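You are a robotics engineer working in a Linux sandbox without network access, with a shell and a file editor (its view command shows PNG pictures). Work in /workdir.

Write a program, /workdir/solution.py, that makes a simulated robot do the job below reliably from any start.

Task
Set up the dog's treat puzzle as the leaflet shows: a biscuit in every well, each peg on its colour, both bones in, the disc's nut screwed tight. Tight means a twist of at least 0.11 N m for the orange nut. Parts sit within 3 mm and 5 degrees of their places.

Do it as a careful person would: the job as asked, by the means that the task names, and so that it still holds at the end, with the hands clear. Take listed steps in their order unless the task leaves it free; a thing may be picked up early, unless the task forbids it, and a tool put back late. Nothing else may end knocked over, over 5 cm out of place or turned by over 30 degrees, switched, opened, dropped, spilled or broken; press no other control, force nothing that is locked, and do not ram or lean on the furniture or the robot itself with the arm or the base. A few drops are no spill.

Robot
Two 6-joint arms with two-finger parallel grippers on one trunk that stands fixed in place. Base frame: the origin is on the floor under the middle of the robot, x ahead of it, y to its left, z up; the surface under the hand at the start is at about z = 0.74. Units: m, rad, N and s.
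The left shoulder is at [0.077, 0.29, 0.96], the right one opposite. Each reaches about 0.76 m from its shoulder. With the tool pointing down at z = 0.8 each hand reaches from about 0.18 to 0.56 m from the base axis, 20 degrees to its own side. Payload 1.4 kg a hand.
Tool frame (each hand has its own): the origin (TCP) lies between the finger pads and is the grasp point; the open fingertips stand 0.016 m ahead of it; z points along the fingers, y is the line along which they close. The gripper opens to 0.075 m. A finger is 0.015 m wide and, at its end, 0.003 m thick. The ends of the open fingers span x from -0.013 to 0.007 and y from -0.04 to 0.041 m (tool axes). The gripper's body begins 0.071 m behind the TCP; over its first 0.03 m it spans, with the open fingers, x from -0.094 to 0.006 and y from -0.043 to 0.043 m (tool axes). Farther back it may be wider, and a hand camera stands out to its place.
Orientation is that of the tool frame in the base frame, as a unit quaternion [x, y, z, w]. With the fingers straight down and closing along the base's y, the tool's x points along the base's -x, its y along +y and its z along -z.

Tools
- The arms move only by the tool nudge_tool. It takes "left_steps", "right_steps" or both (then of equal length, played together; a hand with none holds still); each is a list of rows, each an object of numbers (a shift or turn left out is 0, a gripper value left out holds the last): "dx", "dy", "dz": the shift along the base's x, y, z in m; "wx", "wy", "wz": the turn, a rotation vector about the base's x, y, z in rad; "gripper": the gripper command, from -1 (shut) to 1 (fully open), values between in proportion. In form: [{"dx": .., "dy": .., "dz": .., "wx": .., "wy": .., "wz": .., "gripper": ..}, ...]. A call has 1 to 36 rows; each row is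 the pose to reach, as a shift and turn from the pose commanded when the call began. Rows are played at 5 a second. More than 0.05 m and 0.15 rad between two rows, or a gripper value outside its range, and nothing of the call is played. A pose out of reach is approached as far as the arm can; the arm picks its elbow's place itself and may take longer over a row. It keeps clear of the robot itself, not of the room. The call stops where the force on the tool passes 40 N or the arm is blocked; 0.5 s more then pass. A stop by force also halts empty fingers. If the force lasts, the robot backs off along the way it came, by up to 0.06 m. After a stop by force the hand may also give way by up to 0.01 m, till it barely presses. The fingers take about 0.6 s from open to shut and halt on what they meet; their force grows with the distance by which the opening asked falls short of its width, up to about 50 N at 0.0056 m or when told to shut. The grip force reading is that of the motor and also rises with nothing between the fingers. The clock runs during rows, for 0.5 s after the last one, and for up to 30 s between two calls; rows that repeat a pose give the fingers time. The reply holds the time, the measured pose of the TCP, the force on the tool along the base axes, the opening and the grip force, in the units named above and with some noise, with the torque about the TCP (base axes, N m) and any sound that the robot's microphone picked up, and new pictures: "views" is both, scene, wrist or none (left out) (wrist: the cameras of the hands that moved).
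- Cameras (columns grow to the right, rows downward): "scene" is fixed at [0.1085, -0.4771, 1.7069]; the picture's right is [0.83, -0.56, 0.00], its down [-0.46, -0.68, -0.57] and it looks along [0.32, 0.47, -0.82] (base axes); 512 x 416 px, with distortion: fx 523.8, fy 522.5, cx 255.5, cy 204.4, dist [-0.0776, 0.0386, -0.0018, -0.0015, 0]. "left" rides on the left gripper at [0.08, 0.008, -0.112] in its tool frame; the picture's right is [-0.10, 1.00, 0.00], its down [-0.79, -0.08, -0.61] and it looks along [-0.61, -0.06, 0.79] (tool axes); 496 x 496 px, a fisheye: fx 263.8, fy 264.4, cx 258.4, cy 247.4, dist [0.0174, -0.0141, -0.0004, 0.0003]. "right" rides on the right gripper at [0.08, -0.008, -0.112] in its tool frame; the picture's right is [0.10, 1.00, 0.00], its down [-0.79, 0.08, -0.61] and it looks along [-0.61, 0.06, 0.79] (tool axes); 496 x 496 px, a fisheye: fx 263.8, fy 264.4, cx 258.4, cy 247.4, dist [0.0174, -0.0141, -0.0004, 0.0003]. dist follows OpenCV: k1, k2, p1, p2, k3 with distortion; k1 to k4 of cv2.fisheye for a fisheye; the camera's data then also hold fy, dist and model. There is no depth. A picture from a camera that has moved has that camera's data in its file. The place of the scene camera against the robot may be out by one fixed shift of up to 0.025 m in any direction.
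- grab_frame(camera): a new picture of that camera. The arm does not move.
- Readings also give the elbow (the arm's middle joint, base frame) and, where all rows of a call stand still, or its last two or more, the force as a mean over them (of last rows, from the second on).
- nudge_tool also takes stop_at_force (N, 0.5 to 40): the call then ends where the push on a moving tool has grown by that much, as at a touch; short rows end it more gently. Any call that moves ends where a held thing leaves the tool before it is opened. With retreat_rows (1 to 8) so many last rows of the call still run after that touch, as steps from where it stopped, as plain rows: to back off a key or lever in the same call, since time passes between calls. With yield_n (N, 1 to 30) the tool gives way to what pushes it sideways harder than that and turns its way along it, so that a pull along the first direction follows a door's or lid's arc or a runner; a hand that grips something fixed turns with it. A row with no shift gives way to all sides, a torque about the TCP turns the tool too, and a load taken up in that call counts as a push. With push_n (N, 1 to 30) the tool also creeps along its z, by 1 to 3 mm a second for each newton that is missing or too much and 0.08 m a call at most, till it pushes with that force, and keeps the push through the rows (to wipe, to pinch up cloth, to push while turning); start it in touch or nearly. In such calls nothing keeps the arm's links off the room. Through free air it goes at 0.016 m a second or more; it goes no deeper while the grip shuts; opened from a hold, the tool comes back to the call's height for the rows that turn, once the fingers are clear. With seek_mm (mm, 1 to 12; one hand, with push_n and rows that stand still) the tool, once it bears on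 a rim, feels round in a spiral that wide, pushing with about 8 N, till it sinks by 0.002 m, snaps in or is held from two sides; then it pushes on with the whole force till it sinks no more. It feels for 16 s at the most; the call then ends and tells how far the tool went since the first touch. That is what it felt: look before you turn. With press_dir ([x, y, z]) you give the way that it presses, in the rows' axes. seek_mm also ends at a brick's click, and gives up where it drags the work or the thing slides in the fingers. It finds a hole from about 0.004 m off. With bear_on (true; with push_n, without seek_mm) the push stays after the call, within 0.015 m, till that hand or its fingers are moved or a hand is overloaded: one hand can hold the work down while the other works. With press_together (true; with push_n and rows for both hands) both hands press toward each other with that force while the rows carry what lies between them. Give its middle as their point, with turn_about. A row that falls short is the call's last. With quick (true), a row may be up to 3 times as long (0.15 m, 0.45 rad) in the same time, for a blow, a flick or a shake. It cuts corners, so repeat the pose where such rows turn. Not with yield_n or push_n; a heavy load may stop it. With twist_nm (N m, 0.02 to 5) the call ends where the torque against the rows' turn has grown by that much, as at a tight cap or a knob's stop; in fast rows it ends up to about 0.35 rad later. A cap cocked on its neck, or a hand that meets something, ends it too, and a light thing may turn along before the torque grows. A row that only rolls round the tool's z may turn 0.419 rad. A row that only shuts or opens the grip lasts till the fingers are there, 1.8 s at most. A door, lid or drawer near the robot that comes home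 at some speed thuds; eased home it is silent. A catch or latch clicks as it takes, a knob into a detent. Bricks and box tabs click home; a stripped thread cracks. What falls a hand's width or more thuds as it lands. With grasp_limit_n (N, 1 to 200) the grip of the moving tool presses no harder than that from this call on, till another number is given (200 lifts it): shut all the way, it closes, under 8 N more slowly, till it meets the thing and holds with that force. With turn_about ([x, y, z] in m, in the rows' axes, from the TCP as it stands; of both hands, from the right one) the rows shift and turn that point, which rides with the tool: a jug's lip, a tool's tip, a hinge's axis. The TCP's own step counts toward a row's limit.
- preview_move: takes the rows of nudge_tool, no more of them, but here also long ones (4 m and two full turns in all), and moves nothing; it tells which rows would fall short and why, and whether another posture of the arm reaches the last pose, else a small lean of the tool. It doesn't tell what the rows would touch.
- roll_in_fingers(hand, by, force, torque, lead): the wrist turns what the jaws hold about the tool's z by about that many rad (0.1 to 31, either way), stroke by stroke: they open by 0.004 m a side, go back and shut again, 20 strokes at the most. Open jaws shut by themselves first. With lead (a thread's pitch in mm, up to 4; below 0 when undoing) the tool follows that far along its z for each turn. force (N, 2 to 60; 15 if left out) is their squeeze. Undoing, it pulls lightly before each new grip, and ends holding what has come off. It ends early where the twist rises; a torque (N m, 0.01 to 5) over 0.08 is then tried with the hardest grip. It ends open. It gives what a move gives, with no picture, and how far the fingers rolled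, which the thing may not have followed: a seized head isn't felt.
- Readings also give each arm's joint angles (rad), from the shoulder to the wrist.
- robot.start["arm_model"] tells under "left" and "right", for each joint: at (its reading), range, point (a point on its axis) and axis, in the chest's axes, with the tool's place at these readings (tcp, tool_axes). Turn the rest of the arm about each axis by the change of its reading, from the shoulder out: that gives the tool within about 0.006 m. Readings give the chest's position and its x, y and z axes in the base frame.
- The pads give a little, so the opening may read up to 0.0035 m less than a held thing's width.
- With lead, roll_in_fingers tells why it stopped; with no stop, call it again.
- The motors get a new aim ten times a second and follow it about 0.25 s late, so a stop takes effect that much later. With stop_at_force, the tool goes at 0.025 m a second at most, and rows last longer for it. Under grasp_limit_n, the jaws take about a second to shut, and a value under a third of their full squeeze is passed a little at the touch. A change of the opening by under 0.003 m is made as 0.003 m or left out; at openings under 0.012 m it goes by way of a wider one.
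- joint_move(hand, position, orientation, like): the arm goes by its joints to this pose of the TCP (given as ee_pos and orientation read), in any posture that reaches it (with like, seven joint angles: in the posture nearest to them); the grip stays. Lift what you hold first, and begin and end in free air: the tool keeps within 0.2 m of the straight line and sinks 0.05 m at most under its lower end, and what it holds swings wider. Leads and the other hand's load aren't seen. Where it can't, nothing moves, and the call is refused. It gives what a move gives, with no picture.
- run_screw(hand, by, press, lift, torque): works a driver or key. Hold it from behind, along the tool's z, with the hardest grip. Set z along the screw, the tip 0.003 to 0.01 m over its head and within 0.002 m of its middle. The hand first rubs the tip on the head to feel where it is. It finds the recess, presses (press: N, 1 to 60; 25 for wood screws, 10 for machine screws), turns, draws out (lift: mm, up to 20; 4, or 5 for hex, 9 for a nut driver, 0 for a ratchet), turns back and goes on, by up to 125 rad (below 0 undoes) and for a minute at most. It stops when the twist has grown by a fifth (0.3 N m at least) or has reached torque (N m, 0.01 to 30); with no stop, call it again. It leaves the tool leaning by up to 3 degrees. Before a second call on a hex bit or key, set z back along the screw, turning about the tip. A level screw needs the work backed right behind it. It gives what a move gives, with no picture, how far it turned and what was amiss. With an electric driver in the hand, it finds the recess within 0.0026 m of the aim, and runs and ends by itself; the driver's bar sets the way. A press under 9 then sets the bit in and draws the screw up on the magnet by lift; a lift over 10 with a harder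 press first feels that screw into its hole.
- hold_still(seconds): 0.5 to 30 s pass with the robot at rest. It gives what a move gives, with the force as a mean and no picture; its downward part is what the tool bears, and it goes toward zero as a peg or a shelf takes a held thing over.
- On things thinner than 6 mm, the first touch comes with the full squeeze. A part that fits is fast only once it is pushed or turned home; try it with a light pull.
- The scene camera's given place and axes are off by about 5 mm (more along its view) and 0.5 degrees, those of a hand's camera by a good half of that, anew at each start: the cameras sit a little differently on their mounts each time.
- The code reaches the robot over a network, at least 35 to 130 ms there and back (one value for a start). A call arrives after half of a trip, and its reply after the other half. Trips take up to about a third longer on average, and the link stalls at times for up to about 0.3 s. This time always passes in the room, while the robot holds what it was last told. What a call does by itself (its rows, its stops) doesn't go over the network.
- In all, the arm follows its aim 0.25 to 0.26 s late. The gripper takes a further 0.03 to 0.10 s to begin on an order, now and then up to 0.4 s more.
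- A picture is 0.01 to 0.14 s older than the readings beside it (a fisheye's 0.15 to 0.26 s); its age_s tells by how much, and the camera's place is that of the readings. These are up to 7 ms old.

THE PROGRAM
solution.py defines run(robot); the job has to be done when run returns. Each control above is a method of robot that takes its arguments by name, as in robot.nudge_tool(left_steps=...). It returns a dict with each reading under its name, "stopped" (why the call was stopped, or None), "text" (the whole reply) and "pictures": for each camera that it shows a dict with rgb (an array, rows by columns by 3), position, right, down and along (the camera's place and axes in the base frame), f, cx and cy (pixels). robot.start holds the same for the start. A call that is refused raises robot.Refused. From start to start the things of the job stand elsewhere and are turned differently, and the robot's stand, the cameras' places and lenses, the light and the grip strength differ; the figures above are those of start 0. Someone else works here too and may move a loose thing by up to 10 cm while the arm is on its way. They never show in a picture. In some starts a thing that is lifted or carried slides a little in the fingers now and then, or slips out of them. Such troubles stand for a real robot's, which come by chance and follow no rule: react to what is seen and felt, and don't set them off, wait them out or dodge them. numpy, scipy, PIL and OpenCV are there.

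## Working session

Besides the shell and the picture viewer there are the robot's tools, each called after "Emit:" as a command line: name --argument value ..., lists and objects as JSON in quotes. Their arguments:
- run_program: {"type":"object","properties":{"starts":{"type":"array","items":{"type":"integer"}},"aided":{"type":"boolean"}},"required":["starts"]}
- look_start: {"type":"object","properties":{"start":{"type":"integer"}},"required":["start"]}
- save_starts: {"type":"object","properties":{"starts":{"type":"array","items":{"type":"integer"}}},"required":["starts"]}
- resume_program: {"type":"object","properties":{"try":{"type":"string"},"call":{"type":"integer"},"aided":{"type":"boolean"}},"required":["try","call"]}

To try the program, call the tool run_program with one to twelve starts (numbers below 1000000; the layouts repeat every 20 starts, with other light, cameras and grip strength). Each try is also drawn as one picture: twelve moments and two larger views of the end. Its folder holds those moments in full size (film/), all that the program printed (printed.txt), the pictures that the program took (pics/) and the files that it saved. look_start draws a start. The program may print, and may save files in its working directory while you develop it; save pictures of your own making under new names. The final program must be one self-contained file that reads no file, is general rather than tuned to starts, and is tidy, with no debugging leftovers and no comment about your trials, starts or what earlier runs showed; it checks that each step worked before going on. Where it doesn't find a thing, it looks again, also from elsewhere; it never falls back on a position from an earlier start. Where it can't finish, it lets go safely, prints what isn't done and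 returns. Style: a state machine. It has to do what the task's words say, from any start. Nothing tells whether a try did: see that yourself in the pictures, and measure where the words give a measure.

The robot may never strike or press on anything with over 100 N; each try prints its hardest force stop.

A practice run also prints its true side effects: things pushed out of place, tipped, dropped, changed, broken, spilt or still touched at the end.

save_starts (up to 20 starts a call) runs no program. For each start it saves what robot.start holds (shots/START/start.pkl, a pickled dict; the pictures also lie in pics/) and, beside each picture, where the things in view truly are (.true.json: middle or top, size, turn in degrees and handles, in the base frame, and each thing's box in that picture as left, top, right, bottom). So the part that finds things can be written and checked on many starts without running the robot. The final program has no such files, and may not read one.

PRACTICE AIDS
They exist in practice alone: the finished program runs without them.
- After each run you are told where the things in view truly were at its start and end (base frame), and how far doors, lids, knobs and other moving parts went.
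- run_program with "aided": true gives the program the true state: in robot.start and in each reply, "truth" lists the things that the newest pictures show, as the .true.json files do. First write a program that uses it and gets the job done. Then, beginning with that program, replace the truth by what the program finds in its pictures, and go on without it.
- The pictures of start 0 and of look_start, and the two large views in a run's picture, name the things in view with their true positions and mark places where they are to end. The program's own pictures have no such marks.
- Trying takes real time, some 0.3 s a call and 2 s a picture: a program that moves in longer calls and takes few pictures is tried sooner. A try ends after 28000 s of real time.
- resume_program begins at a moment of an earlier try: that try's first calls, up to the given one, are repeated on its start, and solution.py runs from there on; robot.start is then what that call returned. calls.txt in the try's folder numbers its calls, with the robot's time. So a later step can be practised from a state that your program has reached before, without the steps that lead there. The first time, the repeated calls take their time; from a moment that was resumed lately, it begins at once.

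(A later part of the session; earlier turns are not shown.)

```bash
cd /workdir; cat src/e_scene.py
```

```text
# ---------------------------------------------------------------- what is where

FARTHEST = 0.74
FAR_SIDE = 0.69
MOST_LEAN = 28 * DEG
CELL = 4 * MM

# The parts, each with a colour that gives it away and the area of that colour in square mm.
SOUGHT = [(DISC, "green", 14000), *[(peg, colour, 1900) for colour, peg in PEGS.items()], (BONE, "cream", 3600),
          (NUT, "orange", 900), (BISCUIT, "marrow", 95), (BISCUIT, "crust", 400)]
TALL_PARTS = collections.Counter([DISC, NUT, BONE, BONE, *PEGS.values()])


def spread_of(across, upright, lean, turn):
    """How far a pose may be off, from mm and degrees."""
    return np.array([across * MM, across * MM, upright * MM, lean * DEG, lean * DEG, turn * DEG])


def postures(shape, colour, fallen):
    """The ways that a part may lie: its shape and axes then, and where the middle of this colour is."""
    def turned(shape, spot, lean=0.0, step=20):
        ways = np.arange(0, 360, 60) * DEG if lean else [0]
        return [(shape, rotation(lean * rotation(way * UP)[0]) @ rotation(yaw * UP), np.array(spot))
                for way in ways for yaw in np.arange(0, shape.period or 1 * DEG, step * DEG)]

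    if colour == "marrow":
        lying = turned(LYING_BISCUIT, (9 * MM, 0, 10 * MM), step=30)
        return turned(BISCUIT, (0, 0, BISCUIT.height)) + fallen * lying
    if colour == "crust":
        return fallen * (turned(BISCUIT, BISCUIT.middle) + turned(LYING_BISCUIT, (0, 0, 10 * MM), step=30))
    spot = (0, 0, 0.6 * shape.height)
    lying = turned(LYING_PEGS[colour], LYING_PEGS[colour].middle, step=30) if colour in PEGS else []
    return turned(shape, spot) + fallen * (turned(shape, spot, lean=15 * DEG, step=45) + lying)


def board_template(yaw):
    """The bare base as it looks from above."""
    steps = (np.arange(97) - 48) * CELL / MM
    points = np.stack(np.meshgrid(steps, steps, indexing="ij"), -1) @ rotation(yaw * UP)[:2, :2]
    image = np.full((97, 97, 3), (80, 55, 40), np.float32)
    image[np.all(abs(points) < BOARD_HALF, -1)] = WOOD
    for colour, socket in SOCKETS.items():
        redness, yellowness = COLOURS[colour][:2]
        image[length(points - socket) < 31] = 80 * np.exp([redness, 0, -yellowness])
    for well in WELLS:
        image[length(points - well) < WELL_RADIUS + 2] = (45, 30, 18)
    return image


def board_guesses(picture, height):
    """The likeliest poses of the base, by matching its look against the picture laid flat."""
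    def features(rgb):
        return np.dstack([brighter(rgb), 0.8 * tint_of(rgb)]).astype(np.float32)

    xs, ys = np.arange(0.1, 0.95, CELL), np.arange(-0.6, 0.7, CELL)
    points = carried(inverse(picture.camera), np.stack(np.meshgrid(xs, ys, [height], indexing="ij"), -1)[:, :, 0])
    visible = picture.shows(points.reshape(-1, 3)).reshape(points.shape[:2])
    flat = features(picture.colours(picture.pixels(points))) * visible[..., None]
    around = cv2.GaussianBlur(flat, (0, 0), 8) / (cv2.GaussianBlur(1.0 * visible, (0, 0), 8)[..., None] + 1e-6)
    flat = ((flat - around) * visible[..., None]).astype(np.float32)
    found = []
    for yaw in np.arange(-180, 180, 4) * DEG:
        template = features(board_template(yaw))
        template -= cv2.GaussianBlur(template, (0, 0), 8)
        scores = cv2.GaussianBlur(cv2.matchTemplate(flat, template, cv2.TM_CCORR), (0, 0), 1)
        _, score, _, (column, row) = cv2.minMaxLoc(scores)
        found.append((-score, xs[row + 48], ys[column + 48], yaw))
    return [level((x, y, height), yaw) for _, x, y, yaw in sorted(found)[:5]]


def balance(picture, board):
    """Gains that give the base's bare wood its usual colour."""
    spots = [(x, y, 0) for x in (-90, -80, 80, 90) for y in range(-70, 71, 10)]
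    points = carried(inverse(picture.camera) @ board, np.array(spots) * MM)
    points = points[picture.shows(points)]
    if len(points) < 10:
        return np.ones(3)
    return WOOD / np.median(picture.colours(picture.pixels(points)), 0)


def patches(picture, mask, area):
    """The middles of a mask's patches that could be about this many square metres of the table."""
    mask = cv2.morphologyEx(mask.astype(np.uint8), cv2.MORPH_OPEN, np.ones((3, 3), np.uint8))
    _, _, stats, middles = cv2.connectedComponentsWithStats(mask)
    distances = length(picture.on_plane(middles, TABLE_HEIGHT) - picture.camera[:3, 3])
    sizes = stats[:, cv2.CC_STAT_AREA] * (distances / picture.focal[0]) ** 2 / area
    return middles[(sizes > 0.15) & (sizes < 3) & (distances < 0.45) & (np.arange(len(sizes)) > 0)]


def blobs(picture, colour, area, board):
    """The places in a picture where a part may be that shows this area of a colour."""
    smooth = cv2.GaussianBlur(picture.rgb, (0, 0), 0.8)
    mask = (unlike(smooth, colour) < 1) & (smooth.mean(-1) > (70 if colour == "cream" else 20))
    pixels = np.argwhere(mask)[:, ::-1]
    if colour == "crust":
        # The base's wood has much the same colour.
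        far = picture.on_plane(pixels, TABLE_HEIGHT - 0.1)
        eye, far = (carried(inverse(board), points) for points in (picture.camera[:3, 3], far))
        mask[mask] = np.isinf(BOARD.solids[0].entry(eye, far, 2 * MM))
    found = list(patches(picture, mask, area))
    if colour == "cream":
        # A bone's patch may run into that of the leaflet behind it, so the far side is cut off for a second search.
        mask[mask] = picture.on_plane(pixels, TABLE_HEIGHT)[:, 0] < FAR_SIDE
        found += [middle for middle in patches(picture, mask, area) if all(length(middle - old) > 4 for old in found)]
    return found


class Thing:
    """A part, which lies about or rides on a hand or on the base."""

    def __init__(self, shape, frame):
        self.shape, self.carrier, self.local = shape, None, frame
        self.fit = None

    @property
    def pose(self):
        return self.local if self.carrier is None else self.carrier.frame @ self.local

    @property
    def middle(self):
        return carried(self.pose, self.shape.middle)

    def put(self, frame, carrier):
        self.carrier, self.local = carrier, frame if carrier is None else inverse(carrier.frame) @ frame

    def covers(self, eye, points):
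        frame = inverse(self.pose)
        eye, points = carried(frame, eye), carried(frame, points)
        near = length(np.cross(unit(points - eye), self.shape.middle - eye)) < self.shape.extent + 2 * MM
        if near.any():
            near[near] = np.any([solid.entry(eye, points[near], 1.5 * MM) < 1 for solid in self.shape.solids], 0)
        return near


class Scene:
    """What the cameras have found: the base, and the parts about it, on it and in the hands."""

    def __init__(self):
        self.calibration = Calibration()
        self.things = []
        self.base_lost = True

    @property
    def frame(self):
        return self.calibration.board

    @property
    def table(self):
        return self.frame[2, 3] - BOARD_THICK * MM

    @property
    def free_air(self):
        """The height that nothing unknown reaches: that of the mats, or of a part on them that is yet to be found."""
        missing = TALL_PARTS - collections.Counter(thing.shape for thing in self.things)
        return self.table + MAT_THICK * MM + max((shape.height for shape in missing), default=0.0)

    def place(self, shape, x, y, z):
        """A mark for where a part belongs on the base, given in mm."""
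        mark = Thing(shape, None)
        mark.put(self.frame @ pose(np.array([x, y, z]) * MM), self)
        return mark

    def on_board(self, point, margin=0.0):
        return bool(np.all(abs(carried(inverse(self.frame), point)[:2]) < np.multiply(BOARD_HALF, MM) + margin))

    def sunk(self, thing):
        """How deep a thing is in one of the base's hollows."""
        return max(self.frame[2, 3] - thing.pose[2, 3], 0) * self.on_board(thing.middle)

    def loose(self, shape=None):
        return [thing for thing in self.things
                if thing.carrier is None and (shape is None or thing.shape.name == shape.name)]

    def forget(self, *things):
        self.things = [thing for thing in self.things if thing not in things]

    def placed(self, shape=None):
        return [thing for thing in self.things if thing.carrier is self and shape in (None, thing.shape)]

    def at(self, goal):
        """The part that is at or near the place of this mark, if any."""
        return next((thing for thing in self.placed() + self.loose()
                     if thing.shape is goal.shape and length(thing.middle - goal.middle) < 15 * MM), None)

    def hidden(self, but=None, board=True):
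        """A test for the points that the base and the things, but one, hide from an eye."""
        def covered(eye, points):
            found = np.zeros(len(points), bool)
            if board:
                local = carried(inverse(self.frame), eye), carried(inverse(self.frame), points)
                found |= BOARD.covers(*local) | BOARD.camouflages(*local, but and but.shape.colours[0])
            for thing in self.things:
                if thing is not but:
                    found |= thing.covers(eye, points)
            return found
        return covered

    def room(self, shape, frame, but=None):
        """About how far a shape at this pose is from the base and from what stands about."""
        others = [(thing.shape, thing.pose) for thing in self.loose() + self.placed() if thing is not but]
        return min(shape.gap_to(other, inverse(frame) @ at) for other, at in [(BOARD, self.frame), *others])

    # ---- the base

    def look(self, hand):
        """A new picture. If the base shows in it, that corrects the hand's calibration."""
        picture = hand.picture()
        spread = 3 * self.calibration.board_spread(hand) + spread_of(2, 2, 0.5, 0.5)
        for reaches, slack in (((6, 4, 2), 1), ((20, 16, 12, 8, 5, 3, 2), 3)):
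            fit = Fit(picture, BOARD, self.frame, slack * spread, reaches, self.hidden(board=False))
            picture.board_fit = fit
            if fit.count > 60 and fit.share > 0.65 and self.calibration.expects(hand, fit):
                self.calibration.see_board(hand, fit)
                self.base_lost = False
                break
        else:
            if len(fit.points) > 100:
                self.find_board(hand, picture, fit.pose)
        picture.camera = hand.camera
        return picture

    def find_board(self, hand, picture, *hints):
        """Looks for the base anywhere in the picture, with the parts that are on it."""
        calibration, believed, fits = self.calibration, self.frame, []
        for guess in (believed, *hints, *board_guesses(picture, believed[2, 3])):
            calibration.slide_board(guess)
            fits.append(Fit(picture, BOARD, self.frame, spread_of(20, 20, 5, 5), (20, 14, 10, 6, 3, 2),
                            self.hidden(board=False)))
        fit = max(fits, key=lambda fit: fit.count * fit.share)
        self.base_lost = fit.count < 120 or fit.share < 0.75
        trace('board', None, fit.pose[:3, 3], round(fit.share, 2), fit.count, self.base_lost)
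        if self.base_lost:
            calibration.slide_board(believed)
        else:
            calibration.restart_board(fit.pose)
            calibration.see_board(hand, fit)
        picture.camera = hand.camera

    # ---- the parts

    def match(self, picture, shape, guess, spread, reaches, known=None):
        """The shape's fit near a guess, if its outline and colour bear it out. A biscuit is faint against wood."""
        fit = Fit(picture, shape, guess, spread, reaches, self.hidden(known))
        faint = shape.name == "biscuit" and self.on_board(guess[:3, 3])
        if fit.count < 14 or fit.share < (0.55 - 0.18 * faint if known else 0.75) or lean_of(fit.pose) > MOST_LEAN:
            return None
        inner = carried(inverse(picture.camera) @ fit.pose, 0.8 * fit.points + 0.2 * shape.middle)
        inner = inner[picture.shows(inner)]
        alike = np.mean(unlike(picture.colours(picture.pixels(inner)), *shape.colours) < 1.6) if len(inner) else 0
        return fit if alike > (0.25 if known else 0.6) else None

    def in_view(self, picture, thing):
        """Whether a thing should show well: not hidden, not far off and not at a grazing angle."""
        points, sight = carried(thing.pose, thing.shape.points[::5]), picture.camera[:3, 3] - thing.middle
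        clear = picture.shows(carried(inverse(picture.camera), points))
        clear &= ~self.hidden(thing)(picture.camera[:3, 3], points)
        return clear.mean() > 0.7 and length(sight) < 0.4 and unit(sight)[2] > np.sin(20 * DEG)

    def ground(self, point):
        """About the height that a loose thing stands at here, and its doubt in mm."""
        if not self.on_board(point):
            return self.table + MAT_THICK * MM / 2, 3.5
        return self.frame[2, 3] - SEAT_DEPTH * MM * BOARD.opens(carried(inverse(self.frame), point)[:2] / MM, 3), 1.5

    def refit(self, picture, thing):
        """Measures a thing anew that lies about or sits on the stud. Returns whether it was there."""
        guess, turn = thing.pose, 10 if thing.shape.period else 0.5
        flat, sight = level(guess[:3, 3], yaw_of(guess)), thing.middle - picture.camera[:3, 3]
        height, upright = (guess[2, 3], 3) if thing.carrier else self.ground(guess[:3, 3])
        flat[:3, 3] += sight * (height - guess[2, 3]) / sight[2]
        standing, further = spread_of(6, upright, 0.5, turn), np.r_[9 * MM * unit(sight[:2]), 0, 0, 0, 0]
        attempts = [(flat, standing, (4, 3, 2), 0.0), (flat, standing, (10, 7, 5, 3, 2), 0.0)]
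        if thing.carrier is None:
            attempts += [(moved(flat, step), standing, (8, 5, 3, 2), 0.05) for step in (further, -further)]
        if thing.shape.name != "biscuit":
            attempts.append((guess, spread_of(6, 6, 6, turn), (8, 6, 4, 3, 2), 0.15))
        best, merit = None, 0.0
        for start, spread, reaches, doubt in attempts:
            fit = self.match(picture, thing.shape, start, spread, reaches, thing) if merit < 0.85 else None
            if fit and fit.share - doubt > merit:
                best, merit = fit, fit.share - doubt
        if best:
            thing.put(best.pose, thing.carrier)
            thing.fit = best
        return bool(best)

    def refit_load(self, picture, thing):
        """Follows a thing in the fingers. It is taken to have slid only where the picture shows that clearly."""
        axes = rotation(heading_of(thing.carrier.tool) * UP)
        # A biscuit is too small to show how it leans.
        lean = 0.6 if thing.shape.name == "biscuit" else 4
        attempts = [((0.7, 0.3, 0.7), (0.3, 0.6, 0.5), (3, 2)), ((4, 0.7, 4), (0.5, lean, 1), (12, 8, 5, 3, 2))]
        steady, slid = (Fit(picture, thing.shape, thing.pose, np.r_[np.multiply(shifts, MM), np.multiply(turns, DEG)],
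                            reaches, self.hidden(thing), axes) for shifts, turns, reaches in attempts)
        fit = slid if slid.share > steady.share + 0.12 and slid.count > steady.count else steady
        trace("fits", thing, [], round(steady.share, 2), steady.count, round(slid.share, 2), slid.count)
        if fit.share > 0.6 and fit.count > 20:
            thing.put(fit.pose, thing.carrier)

    def sits(self, picture, thing, goal):
        """Whether a part's outline is seen just where it is when the part is in its place."""
        shape = SEATED_BONE if thing.shape is BONE else thing.shape
        turn, reaches = (10, (8, 5, 3, 2)) if shape is DISC else (1, (3, 2))
        guess = level(goal.pose[:3, 3], yaw_of(thing.pose))
        fit = self.match(picture, shape, guess, spread_of(0.5, 0.3, 0.2, turn), reaches, thing)
        trace("sits", thing, step_to(goal.pose, fit.pose) if fit else [], fit and (round(fit.share, 2), fit.count))
        if not fit or fit.share < 0.78:
            return False
        miss = step_to(goal.pose, fit.pose)
        if length(miss[:2]) > 2.2 * MM or miss[2] > 1.3 * MM or lean_of(fit.pose) > 2 * DEG:
            return False
        thing.put(fit.pose, self)
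        return True

    def holds_biscuit(self, picture, well):
        """Whether a well shows a biscuit's marrow, or something bright on its black floor."""
        eye = carried(inverse(self.frame), picture.camera[:3, 3])
        mouth = np.r_[well, -rim_depth(well)] * MM

        def seen(depth):
            grid = np.mgrid[-15:16, -15:16, -depth:1 - depth].reshape(3, -1).T
            points = (grid[length(grid[:, :2]) < 15] + [*well, 0]) * MM
            points = carried(self.frame, points[length(BOARD.crossing(eye - mouth, points - mouth)) < 16])
            points = carried(inverse(picture.camera), points[~self.hidden()(picture.camera[:3, 3], points)])
            points = points[picture.shows(points)]
            return picture.colours(picture.pixels(points)) if len(points) else np.zeros((0, 3))

        top, floor = seen(WELL_DEPTH - 18), seen(WELL_DEPTH)
        marrow = np.sum((unlike(top, "marrow") < 1) & (top.mean(-1) > 22))
        bright = np.sum(floor.mean(-1) > 0.4 * WOOD.mean())
        trace("well", None, [], well, len(top), int(marrow), len(floor), int(bright))
        return marrow > 25 or (len(floor) > 150 and bright > 0.2 * len(floor))

    def take_stock(self, picture, fallen=None):
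        """Brings the list of loose things up to date with a picture. Parts of the fallen kind may lie any way."""
        for thing in self.loose():
            if self.in_view(picture, thing) and not self.refit(picture, thing):
                self.forget(thing)
        for shape, colour, area in SOUGHT:
            ways = postures(shape, colour, shape is fallen)
            for pixel in blobs(picture, colour, area * MM ** 2, self.frame) if ways else []:
                fits = [self.recognise(picture, pixel, *way) for way in ways]
                fit = max(filter(None, fits), key=lambda fit: fit.count * fit.share, default=None)
                if fit and not self.is_known(shape, fit.pose[:3, 3]):
                    self.things.append(Thing(fit.shape, fit.pose))
        self.forget(*[thing for thing in self.loose() if self.sunk(thing) > 16 * MM])

    def recognise(self, picture, pixel, shape, axes, spot):
        """The fit of a new thing that has a patch of colour at this spot of its own, if there is one."""
        eye, lean = picture.camera[:3, 3], lean_of(axes)
        height = spot[2] + shape.radius * np.sin(lean)
        ground, upright = self.ground(picture.on_plane(pixel, self.frame[2, 3] + height))
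        point = picture.on_plane(pixel, ground + height)
        foot = point - axes @ spot
        if foot[0] > FARTHEST or self.is_known(shape, foot) or spot[0] * axes[:, 0] @ (eye - point) < 0:
            return None
        if not picture.shows(carried(inverse(picture.camera), [point]))[0] or self.hidden()(eye, point[None])[0]:
            return None
        spread = spread_of(15, 10 if lean else upright, 10 if lean else 0.5, 20 if shape.period else 0.5)
        reach = np.clip(0.5 * shape.radius * picture.focal[0] / length(foot - eye), 4, 12)
        return self.match(picture, shape, pose(foot, axes), spread, (reach, reach, max(reach / 2, 3), 2))

    def is_known(self, shape, foot):
        return any(thing.shape.name == shape.name and length(thing.pose[:3, 3] - foot) < 1.2 * shape.radius
                   for thing in self.things)
```

```bash
cd /workdir; sed -n 1,300p src/f_moves.py
```

```text
# ---------------------------------------------------------------- what a hand can do

TIP_REACH = 14.7 * MM
HOVER = 14 * MM
TRAVEL_ROOM = 24 * MM
CARRY_SPEED = 0.12
SWING = 50 * DEG
TIPPING = 75 * DEG
RUNNING_GRIP = 10
WINDING_GRIP = 28

# How each kind of part is held: its width there, the opening to come with, the fingertips' height on it, the force.
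Hold = collections.namedtuple("Hold", "width opening height force")
HOLDS = {BISCUIT: Hold(20 * MM, 40 * MM, 8 * MM, 5), LYING_BISCUIT: Hold(20 * MM, 40 * MM, 4 * MM, 5),
         NUT: Hold(34 * MM, 56 * MM, 10 * MM, 15), DISC: Hold(32 * MM, 56 * MM, 10 * MM, 30),
         DISC_RIM: Hold(9.4 * MM, 26 * MM, 1 * MM, 10), BONE: Hold(14.5 * MM, 42 * MM, 11 * MM, 20),
         **{peg: Hold(33.5 * MM, 56 * MM, 27 * MM, 20) for peg in PEGS.values()},
         **{peg: Hold(45.2 * MM, 68 * MM, 15 * MM, 20) for peg in LYING_PEGS.values()}}

# The hand's way of taking a thing, and the turn about the upright that it gives it.
Plan = collections.namedtuple("Plan", "cost heading opening righting tilt turn")

# Places over the table from which to look for the base.
OVERVIEWS = [(0.42, 0.1), (0.36, 0.0), (0.36, 0.2), (0.36, -0.1)]

# Views of the base for a hand's calibration: the tool's offset (y toward the hand's side), its turn and tilt.
CALIBRATION_VIEWS = [((-0.04, 0.04, 0.10), 0, 10), ((-0.04, 0.14, 0.10), -45, 0), ((-0.03, -0.04, 0.10), 45, 10),
                     ((-0.06, -0.03, 0.17), 10, 0), ((-0.13, 0.08, 0.08), 0, 20), ((0.0, 0.10, 0.09), -20, 0),
                     ((-0.02, 0.0, 0.08), 0, 20)]

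# Views of a place: the tool's height over the base's top, its turn and tilt.
CLOSE_VIEWS = [(0.085, 0, 0), (0.13, 0, 0), (0.11, 25, 0), (0.11, -25, 0)]
SLANTING_VIEWS = [(0.08, 0, 28), (0.08, 30, 28), (0.08, -30, 28), (0.10, 0, 10)]
SEARCHING_VIEWS = [(0.12, 0, 10), (0.10, 50, 15), (0.10, -50, 15)]

# A narrowing spiral, wide enough to overcome the joints' friction.
STIRRING = [np.array([radius * np.cos(angle), radius * np.sin(angle), 0, 0, 0, 1.5 * DEG * np.sin(1.5 * angle)])
            for radius, angle in zip(np.linspace(8 * MM, 3 * MM, 20), np.arange(20) * 45 * DEG)]


class Setback(Exception):
    """A step did not work out."""


def grip_pose(shape, frame, heading, tilt):
    """The tool's pose for holding a thing that has this pose. It leans as the thing does."""
    turn = heading - yaw_of(frame)
    axes = tool_axes(turn, tilt)
    tip = (HOLDS[shape].height + 7 * MM * np.sin(tilt)) * UP
    if shape in LYING_PEGS.values():
        # It is held across its foot or by its ends, with the fingertips past its axis.
        tip = [-12 * MM * np.cos(turn) ** 2, 0, HOLDS[shape].height] + 8 * MM * (UP + axes[:, 2])
    return frame @ pose(tip - TIP_REACH * axes[:, 2], axes)


def righted(thing, heading):
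    """The pose of a thing that leans over an edge, once fingers with this heading have rolled it upright."""
    along, middle = rotation(heading * UP)[:, 0], pose(thing.middle)
    roll = np.cross(thing.pose[:3, 2], UP) @ along
    return moved(middle, np.r_[MAT_THICK / 2 * MM * UP, roll * along]) @ inverse(middle) @ thing.pose


def tipped(peg):
    """The pose of a lying peg once its top is raised so far that it will drop onto its foot."""
    foot, middle = peg.pose[:3, 3], peg.shape.middle
    frame = level(foot, yaw_of(peg.pose)) @ pose(middle, rotation([0, -TIPPING, 0])) @ pose(-middle)
    return raised(frame, foot[2] - carried(frame, peg.shape.points)[:, 2].min())


class Worker:
    """One hand's skills."""

    def __init__(self, robot, side, scene):
        self.hand, self.scene = Hand(robot, side, scene.calibration), scene
        self.outward = 1 if side == "left" else -1
        self.failed_grips = []

    @property
    def held(self):
        return next((thing for thing in self.scene.things if thing.carrier is self.hand), None)

    # ---- getting about

    def drawn_in(self, target):
        """The pose, brought toward the shoulder till it is in easy reach."""
        inward = unit((self.hand.shoulder - target[:3, 3]) * [1, 1, 0])
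        for distance in np.arange(0, 0.2, 0.01):
            nearer = pose(target[:3, 3] + distance * inward, target[:3, :3])
            if self.hand.reaches(nearer):
                return nearer
        raise Setback("a pose is out of reach")

    def lift(self, height, speed=0.06):
        self.hand.go(self.drawn_in(raised(self.hand.tool, height)), speed=speed)

    def stance(self, point, turn=0.0, tilt=0.0):
        """A pose at the point, as little tilted as the reach allows."""
        point = np.array(point)
        for tilt in np.arange(tilt, 37 * DEG, 2 * DEG):
            target = pose(point, tool_axes(self.hand.heading_to(point) + turn, tilt))
            if self.hand.reaches(target):
                return target
        return self.drawn_in(target)

    def room(self, tool):
        """How far the hand and its load would be from the table and everything on it."""
        bodies = [(hand_shape(round(self.hand.width, 2)), tool)]
        if self.held:
            bodies.append((self.held.shape, tool @ self.held.local))
        lowest = min(carried(frame, shape.points)[:, 2].min() for shape, frame in bodies)
        return min(lowest - self.scene.free_air, *[self.scene.room(*body) for body in bodies])

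    def clear_height(self, tool, height):
        while self.room(raised(tool, height - tool[2, 3])) < TRAVEL_ROOM and height < 0.95:
            height += 4 * MM
        return height

    def travel(self, target, grip=None):
        """Goes to a pose, no higher over what lies between than is needed. A load rises late and sinks early."""
        start = self.hand.tool
        step = step_to(start, target)
        ways = [moved(start, share * step) for share in np.linspace(0, 1, int(length(step[:2]) / 0.02) + 3)]
        lowest = min(start[2, 3], target[2, 3])
        needed = [lowest, *[self.clear_height(way, lowest) for way in ways[1:-1]], lowest]
        lead = 2 if self.held else len(ways)
        heights = [min(max(needed[:k + lead + 1]), max(needed[max(k - lead, 0):])) for k in range(len(ways))]
        corners = [k for k in range(len(ways)) if k in (0, len(ways) - 1) or np.ptp(heights[k - 1:k + 2]) > 0]
        path = [self.drawn_in(raised(ways[k], heights[k] - ways[k][2, 3])) for k in corners
                if 0 < k < len(ways) - 1 or heights[k] > ways[k][2, 3] + 2 * MM]
        self.hand.go(*path, target, speed=CARRY_SPEED if self.held else 0.16, grip=grip)

    def park(self):
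        self.travel(self.stance((0.30, self.outward * 0.44, 0.96)))

    # ---- looking

    def look(self, fallen=None):
        picture = self.scene.look(self.hand)
        self.scene.take_stock(picture, fallen)
        return picture

    def views_of(self, point, views=CLOSE_VIEWS):
        """Pictures of a place, each from somewhere else, for as long as they are asked for."""
        top = np.r_[point[:2], self.scene.frame[2, 3]]
        for rise, turn, tilt in views:
            self.travel(self.stance(top + rise * UP, turn * DEG, tilt * DEG))
            yield self.scene.look(self.hand)

    def find_base(self):
        """Looks over the table from high up. Returns a picture that shows the base."""
        hand, scene = self.hand, self.scene
        if hand.tool[2, 3] < 0.9:
            self.lift(0.9 - hand.tool[2, 3], speed=0.1)
        for x, y in OVERVIEWS:
            hand.go(self.stance((x, y, 0.95)))
            picture = hand.picture()
            scene.find_board(hand, picture)
            if not scene.base_lost:
                return picture
        raise Setback("the base was not found")

    def calibrate(self):
        hand, scene = self.hand, self.scene
        picture = self.find_base()
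        hand.gains = hand.gains * balance(picture, scene.frame)
        for (dx, dy, dz), turn, tilt in CALIBRATION_VIEWS:
            point = scene.frame[:3, 3] + [dx, self.outward * dy - 0.02, dz]
            hand.go(self.stance(point, self.outward * turn * DEG, tilt * DEG), grip=OPEN_WIDTH)
            picture = scene.look(hand)
            if turn == 0:
                self.see_fingers(picture)

    def see_fingers(self, picture):
        picture = copy.copy(picture)
        picture.camera, picture.fingers = self.hand.mount, ()
        fit = Fit(picture, FINGERTIPS, np.eye(4), spread_of(3, 3, 0.5, 0.5), (8, 5, 3, 2))
        if fit.share > 0.6:
            self.scene.calibration.see_fingers(self.hand, fit)

    def survey(self, bearing, radius, fallen=None):
        """Looks at the table in this direction from the shoulder."""
        bearing = self.outward * bearing * DEG
        x, y = self.hand.shoulder[:2] + radius * np.array([np.cos(bearing), np.sin(bearing)])
        self.travel(self.stance((x, y, 0.90), tilt=22 * DEG), grip=OPEN_WIDTH)
        return self.look(fallen)

    # ---- planning

    def grip_cost(self, thing, frame, heading, tilt, rise):
        """How awkward it is to hold the thing at this pose and to rise from there."""
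        tool = grip_pose(thing.shape, frame, heading, tilt)
        bend = min(self.hand.bend_at(tool), self.hand.bend_at(raised(tool, rise)) + 0.05)
        if bend < 0.65:
            return np.inf
        return 60 * max(0.85 - bend, 0) + 0.05 * abs(wrapped(heading - self.hand.heading_to(frame[:3, 3]))) / DEG

    def taking(self, thing, frame, heading, tilt):
        """The cost of taking a thing at this pose, and the opening, which is narrow where there is little room."""
        cost, hold = self.grip_cost(thing, frame, heading, tilt, self.rise(thing)), HOLDS[thing.shape]
        cost += 50 * sum(length(place - thing.middle) < 20 * MM and abs(wrapped(way - heading)) < 25 * DEG
                         for place, way in self.failed_grips)
        tool = raised(grip_pose(thing.shape, frame, heading, tilt), self.scene.sunk(thing))
        lowest = min(carried(tool, body.points)[:, 2].min() for body in (HAND_BODY, CAMERA_BODY))
        for opening, extra in ((hold.opening, 0), (hold.width + 8 * MM, 30)) if cost < np.inf else ():
            room = min(self.scene.room(hand_shape(opening), tool, thing), lowest - self.scene.table - MAT_THICK * MM)
            if room > 1 * MM:
                return cost + extra + 3 * max(8 - room / MM, 0), opening
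        return np.inf, hold.opening

    def square_to(self, frame, turn=0.0):
        """The heading along a thing's length, turned by so much, that is nearest to the arm's own."""
        bearing = self.hand.heading_to(frame[:3, 3])
        return bearing + wrapped(yaw_of(frame) + turn - bearing, np.pi)

    def headings(self, thing):
        """A bone is held across its shaft, a lying part by its sides or ends, the other parts any way round."""
        if thing.shape is BONE:
            return [self.square_to(thing.pose)]
        if isinstance(thing.shape, LyingShape):
            return [self.square_to(thing.pose), self.square_to(thing.pose, 90 * DEG)]
        return self.hand.heading_to(thing.pose[:3, 3]) + np.array([0, 20, -20, 40, -40, 60, -60, 80, -80]) * DEG

    def plan(self, thing, goal, rise, swing=0.0):
        """The easiest way for this hand to bring a thing to the goal, or None."""
        heading = self.square_to(goal) if thing.shape is BONE else self.hand.heading_to(goal[:3, 3])
        ways, plans = [(way, False) for way in self.headings(thing)], []
        if lean_of(thing.pose) > 7 * DEG:
            ways += [(way, True) for way, _ in ways]
        for tilt in np.arange(10, 37, 2) * DEG:
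            if plans and min(plans).cost < tilt / DEG:
                break
            giving = max(self.grip_cost(thing, goal, heading + turn, tilt, rise) for turn in {swing, -swing})
            for way, righting in ways if giving < np.inf else ():
                taking, opening = self.taking(thing, righted(thing, way) if righting else thing.pose, way, tilt)
                if taking < np.inf:
                    cost = tilt / DEG + taking + giving + 20 * righting
                    plans.append(Plan(cost, way, opening, righting, tilt, heading + swing - way))
        return min(plans, default=None)

    def plan_tipping(self, peg):
        """The easiest way to take a lying peg with the hand so far over that it can tip the peg up, or None."""
        heading, plans = self.square_to(peg.pose), []
        for tilt in np.arange(0, 11, 2) * DEG - np.cos(heading - yaw_of(peg.pose)) * TIPPING / 2:
            (taking, opening), (giving, _) = (self.taking(peg, at, heading, tilt) for at in (peg.pose, tipped(peg)))
            if taking + giving < np.inf:
                plans.append(Plan(taking + giving, heading, opening, False, tilt, 0.0))
        return min(plans, default=None)

    # ---- taking and giving

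    def close_in(self, thing, grip, force):
        """Lowers the open fingers round a thing and shuts them. grip() gives the tool's pose for it."""
        hand, scene, hold = self.hand, self.scene, HOLDS[thing.shape]
        hand.settle(raised(grip(), self.rise(thing)), min((hand.width - hold.width) / 8, 2 * MM), 6 * MM)
        hand.go(grip(), speed=0.06)
        for _ in range(3):
            if not scene.refit(scene.look(hand), thing):
                raise Setback(f"the {thing.shape.name} is not between the fingers")
            trace("take", thing, step_to(hand.tool, grip()), round(thing.fit.share, 2))
            if hand.settle(grip(), 1.5 * MM, 2 * MM) < 6 * MM:
                break
        self.shut_on(thing, force)

    def shut_on(self, thing, force):
        self.hand.grip(0, force)
        trace("width", thing, [self.hand.width])
        if not self.grips(thing):
            raise Setback(f"the fingers did not close on the {thing.shape.name}")

    def grips(self, thing):
        return -4.5 * MM < self.hand.width - HOLDS[thing.shape].width < 2 * MM

    @staticmethod
    def rise(thing):
        """How far the fingers have to rise from their hold to be well over a thing."""
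        return thing.shape.height - HOLDS[thing.shape].height + HOVER

    def take(self, thing, goal, plan):
        """Picks a thing up, and turns the goal's mark to the way that it will arrive."""
        hand, shape, planned, tilt = self.hand, thing.shape, thing.pose, plan.tilt
        period = np.pi if shape is BONE or isinstance(shape, LyingShape) else None

        def gripped():
            return righted(thing, plan.heading) if plan.righting else thing.pose

        def grip():
            nonlocal tilt
            heading = plan.heading + (wrapped(yaw_of(thing.pose) - yaw_of(planned), period) if period else 0)
            while tilt < plan.tilt + 5 * DEG and hand.bend_at(grip_pose(shape, gripped(), heading, tilt)) < 0.65:
                tilt += 2 * DEG
            return grip_pose(shape, gripped(), heading, tilt)

        self.travel(raised(grip(), self.rise(thing)), grip=plan.opening)
        self.look()
        near = [other for other in self.scene.loose(shape)
                if other.shape is shape and length(step_to(planned, other.pose)[:2]) < 18 * MM]
        if not near:
            raise Setback(f"the {shape.name} is not where it was")
```

```bash
cd /workdir; sed -n 300,530p src/f_moves.py
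```

```text
            raise Setback(f"the {shape.name} is not where it was")
        thing = near[0]
        try:
            self.close_in(thing, grip, HOLDS[shape].force)
        except (Setback, Stopped):
            self.failed_grips.append((thing.middle, plan.heading))
            raise
        thing.put(gripped(), hand)
        thing.put(moved(thing.pose, np.r_[-carried(thing.local, shape.middle)[1] * hand.tool[:3, 1], 0, 0, 0]), hand)
        yaw = yaw_of(thing.pose) + plan.turn
        if shape is BONE:
            yaw -= wrapped(yaw - yaw_of(goal.pose), period)
        goal.put(level(goal.pose[:3, 3], yaw), goal.carrier)
        hand.go(raised(hand.tool, self.rise(thing)), speed=0.06)
        self.check_load()

    def check_load(self):
        """Measures how the load sits in the fingers, and the hand against the base."""
        thing, picture = self.held, self.scene.look(self.hand)
        if not self.grips(thing):
            raise Setback(f"the {thing.shape.name} has slipped")
        self.scene.refit_load(picture, thing)
        trace("load", thing, thing.local[:3, 3], lean_of(thing.pose) / DEG)

    def holding_at(self, goal, height):
        """The tool's pose that has the load this high over its goal."""
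        tool = raised(goal.pose, height) @ inverse(self.held.local)
        if not self.hand.bend_at(tool):
            raise Setback(f"the {self.held.shape.name} sits awry in the fingers")
        return tool

    def height_over(self, goal):
        return step_to(goal.pose, self.held.pose)[2]

    def bring(self, goal, rim, within):
        """Brings the load to just over a rim. A miss is corrected on a new descent, where the friction is the same."""
        hand = self.hand
        for _ in range(4):
            if self.scene.base_lost:
                self.find_base()
            self.travel(self.holding_at(goal, rim + HOVER))
            self.check_load()
            if not self.scene.base_lost and length(step_to(goal.pose, self.held.pose)[:2]) < 20 * MM:
                break
        else:
            raise Setback(f"the {self.held.shape.name} does not get over its place")
        hand.go(self.holding_at(goal, rim + HOVER), speed=0.05)
        for attempt in range(4):
            hand.go(self.holding_at(goal, rim + 4 * MM), speed=0.03)
            self.check_load()
            miss = step_to(hand.tool, self.holding_at(goal, rim + 4 * MM))
            trace("bring", self.held, miss, (1000 * hand.lag[:3]).round(1))
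            if attempt == 3 or (length(miss[:2]) < within and length(miss[3:]) < 1.5 * DEG):
                hand.correct(0.7 * miss * [0, 0, 1, 0, 0, 0])
                return
            hand.correct(miss * (0.5 if attempt else 0.9))
            hand.go(self.holding_at(goal, rim + HOVER), speed=0.05)

    def sink(self, goal):
        """Pushes the load lightly into its seat, working it loose where it catches. Returns whether it is in."""
        hand, thing = self.hand, self.held
        for attempt in range(4):
            if attempt:
                self.work_loose(goal, stir=attempt > 1)
            height = np.inf
            while height == np.inf or 1.5 * MM < self.height_over(goal) < height - 6 * MM:
                height = self.height_over(goal)
                hand.go(self.holding_at(goal, max(height - 16 * MM, -5 * MM)), speed=0.025)
            self.scene.calibration.loosen_board()
            self.check_load()
            trace("sink", thing, step_to(thing.pose, goal.pose), hand.force.tolist())
            if self.height_over(goal) < 1.5 * MM and lean_of(thing.pose) < 3 * DEG:
                return True
        return False

    def work_loose(self, goal, stir):
        """A push on a rim bends the arm aside. This draws the load back to the middle, and may stir it there."""
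        aim, lead = self.holding_at(goal, self.height_over(goal) - 6 * MM), np.zeros(6)
        for _ in range(4):
            miss = step_to(self.held.pose, goal.pose)[:2]
            trace("slide", self.held, step_to(self.held.pose, goal.pose), (1000 * lead[:2]).round(1), self.hand.force.tolist())
            if length(miss) < 1 * MM:
                break
            lead[:2] = np.clip(lead[:2] + miss, -12 * MM, 12 * MM)
            self.hand.go(moved(aim, lead), speed=0.03)
        if stir:
            self.hand.go(*[moved(aim, lead + step) for step in STIRRING], moved(aim, lead), speed=0.035)

    def release(self, goal, opening=None):
        """Takes the push off, lets go and rises."""
        hand, thing = self.hand, self.held
        if opening is None:
            hand.go(raised(hand.tool, 1 * MM), speed=0.03)
        hand.grip(opening or HOLDS[thing.shape].opening)
        thing.put(goal.pose, goal.carrier)
        self.lift(self.rise(thing) + HOVER)

    def lift_off(self):
        """Raises the load till it is clear of the stud or the ground."""
        foot = self.held.pose[:3, 3]
        over_stud = length((foot - self.scene.frame[:3, 3])[:2]) < self.held.shape.radius
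        self.lift(max(self.scene.ground(foot)[0] + STUD_HEIGHT * MM * over_stud + HOVER - foot[2], 0), speed=0.04)

    def facing(self, spot):
        """The spot's mark, turned so that the hand comes to it straight from the shoulder."""
        turn = self.hand.heading_to(spot.middle) - heading_of(self.hand.tool)
        spot.put(level(spot.pose[:3, 3], yaw_of(self.held.pose) + turn), None)
        return spot

    def set_down(self, spot):
        self.travel(self.holding_at(spot, HOVER))
        self.check_load()
        self.hand.go(self.holding_at(spot, -7 * MM), speed=0.025)
        self.release(spot)
        self.look()

    def tip_up(self, peg, plan):
        """Lifts a lying peg, turns it up with the wrist and lets it drop onto its foot."""
        spot = Thing(peg.shape, peg.pose)
        self.take(peg, spot, plan)
        self.set_down(Thing(peg.shape, tipped(spot)))

    def search_round(self, point, shape):
        """Looks from several sides for a part that may have fallen here."""
        for picture in self.views_of(point, SEARCHING_VIEWS):
            self.scene.take_stock(picture, shape)

    def drop_in(self, goal, rim):
        """Lets a biscuit go with the fingertips just inside the well, whose rim is this high over its floor."""
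        hand, thing = self.hand, self.held
        self.bring(goal, rim + 2 * MM, 2 * MM)
        tips = carried(hand.tool, [0, 0, TIP_REACH])[2] - thing.pose[2, 3]
        hand.go(self.holding_at(goal, rim - tips), speed=0.03)
        hand.settle(self.holding_at(goal, rim - tips), 2.5 * MM, 3 * MM, tries=3)
        trace("lower", thing, step_to(thing.pose, raised(goal.pose, rim - tips)), round(tips, 4))
        self.release(goal, HOLDS[thing.shape].width + 5 * MM)
        self.scene.forget(thing)

    # ---- turning on the stud

    def astride(self, thing, turn, tilt):
        """The pose for holding a thing on the stud, turned so far from the arm's own heading."""
        foot = carried(self.scene.frame, thing.local[2, 3] * UP)
        return grip_pose(thing.shape, pose(foot), self.hand.heading_to(foot) + turn, tilt)

    def easy_tilt(self, thing, poses, least=10):
        """The least tilt at which the holds poses(tilt) on a thing, and the rise from them, are in easy reach."""
        for tilt in np.arange(least, 41, 2) * DEG:
            ways = [raised(way, rise) for way in poses(tilt) for rise in (0, self.rise(thing))]
            if min(map(self.hand.bend_at, ways)) > 0.7:
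                return tilt
        raise Setback(f"the {thing.shape.name} is out of reach")

    def swing(self, start, angle, speed=0.16, **options):
        """Turns the tool from this pose about the stud. Returns why the robot stopped, if it did."""
        stud = self.scene.frame
        turns = np.linspace(0, angle, int(abs(angle) / (15 * DEG)) + 2)[1:]
        rows = self.hand.rows_through([stud @ level((0, 0, 0), turn) @ inverse(stud) @ start for turn in turns], speed)
        return self.hand.play(rows + rows[-1:] * 2, **options)

    def grip_on_stud(self, thing, swing, force):
        """Comes from anywhere and takes hold at one end of a swing."""
        tilt = self.easy_tilt(thing, lambda tilt: [self.astride(thing, turn, tilt) for turn in (swing, -swing)])
        self.travel(raised(self.astride(thing, swing, tilt), self.rise(thing)), grip=HOLDS[thing.shape].opening)
        self.scene.look(self.hand)
        self.close_in(thing, lambda: self.astride(thing, swing, tilt), force)
        return tilt

    def swung(self, thing):
        """How far the hand is turned from the arm's own heading."""
        return wrapped(heading_of(self.hand.tool) - self.hand.heading_to(thing.middle))

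    def regrip(self, nut, tilt, look):
        """Opens, swings back and takes the nut for the next stroke."""
        hand = self.hand
        hand.grip(HOLDS[NUT].width + 12 * MM)
        turn = self.swung(nut)
        self.swing(self.astride(nut, turn, tilt), SWING - turn)
        if look:
            self.scene.refit(self.scene.look(hand), nut)
            trace("seen", nut, nut.local[:3, 3])
        hand.settle(self.astride(nut, SWING, tilt), 2.5 * MM, 3 * MM, tries=3)
        self.shut_on(nut, RUNNING_GRIP)

    def wind(self, nut, tilt, twist):
        """Turns the nut on in small steps. Returns whether the twist rose to this value and stayed there."""
        hand = self.hand
        hand.grip(0, WINDING_GRIP)
        for turn in np.arange(SWING, 0, -1.5 * DEG):
            self.swing(self.astride(nut, turn, tilt), -1.5 * DEG)
            trace("wind", nut, [], turn / DEG, self.swung(nut) / DEG, hand.twist, hand.width)
            if hand.twist > twist:
                hand.read(hand.robot.hold_still(seconds=0.5))
                trace("held", nut, [], hand.twist, twist)
                if hand.twist > twist:
                    return True
        return False

    def turn_by_rim(self, disc, angle):
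        """With the nut over its hub, the disc is turned by the strip of rim outside its window."""
        hand, rim = self.hand, Thing(DISC_RIM, disc.pose @ RIM_FRAME)

        def pinch(turn, tilt):
            frame = self.scene.frame @ level((0, 0, 0), yaw_of(disc.local) + turn) @ RIM_FRAME
            return grip_pose(DISC_RIM, frame, yaw_of(frame), tilt)

        tilt = self.easy_tilt(rim, lambda tilt: [pinch(0, tilt), pinch(angle, tilt)], least=22)
        self.travel(self.drawn_in(raised(pinch(0, tilt), 45 * MM)), grip=HOLDS[DISC_RIM].opening)
        for rise in (self.rise(rim), 0):
            self.scene.look(hand)
            hand.settle(raised(pinch(0, tilt), rise), 1.5 * MM, 1 * MM)
            if length(step_to(hand.tool, raised(pinch(0, tilt), rise))[:3]) > 5 * MM:
                raise Setback("the fingers do not get to the disc's rim")
        self.shut_on(rim, HOLDS[DISC_RIM].force)
        hand.settle(moved(hand.tool, step_to(pinch(0, tilt), pinch(angle, tilt))), 0.7 * MM, 3 * MM, tries=8)
        disc.local = level((0, 0, 0), yaw_of(disc.local) + angle)
        self.let_go(opening=HOLDS[DISC_RIM].opening)

    def let_go(self, opening=None):
        """Takes the strain off, opens and rises."""
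        hand = self.hand
        hand.relax()
        hand.grip(opening or np.clip(hand.width + 20 * MM, 40 * MM, OPEN_WIDTH))
        self.lift(40 * MM)
```

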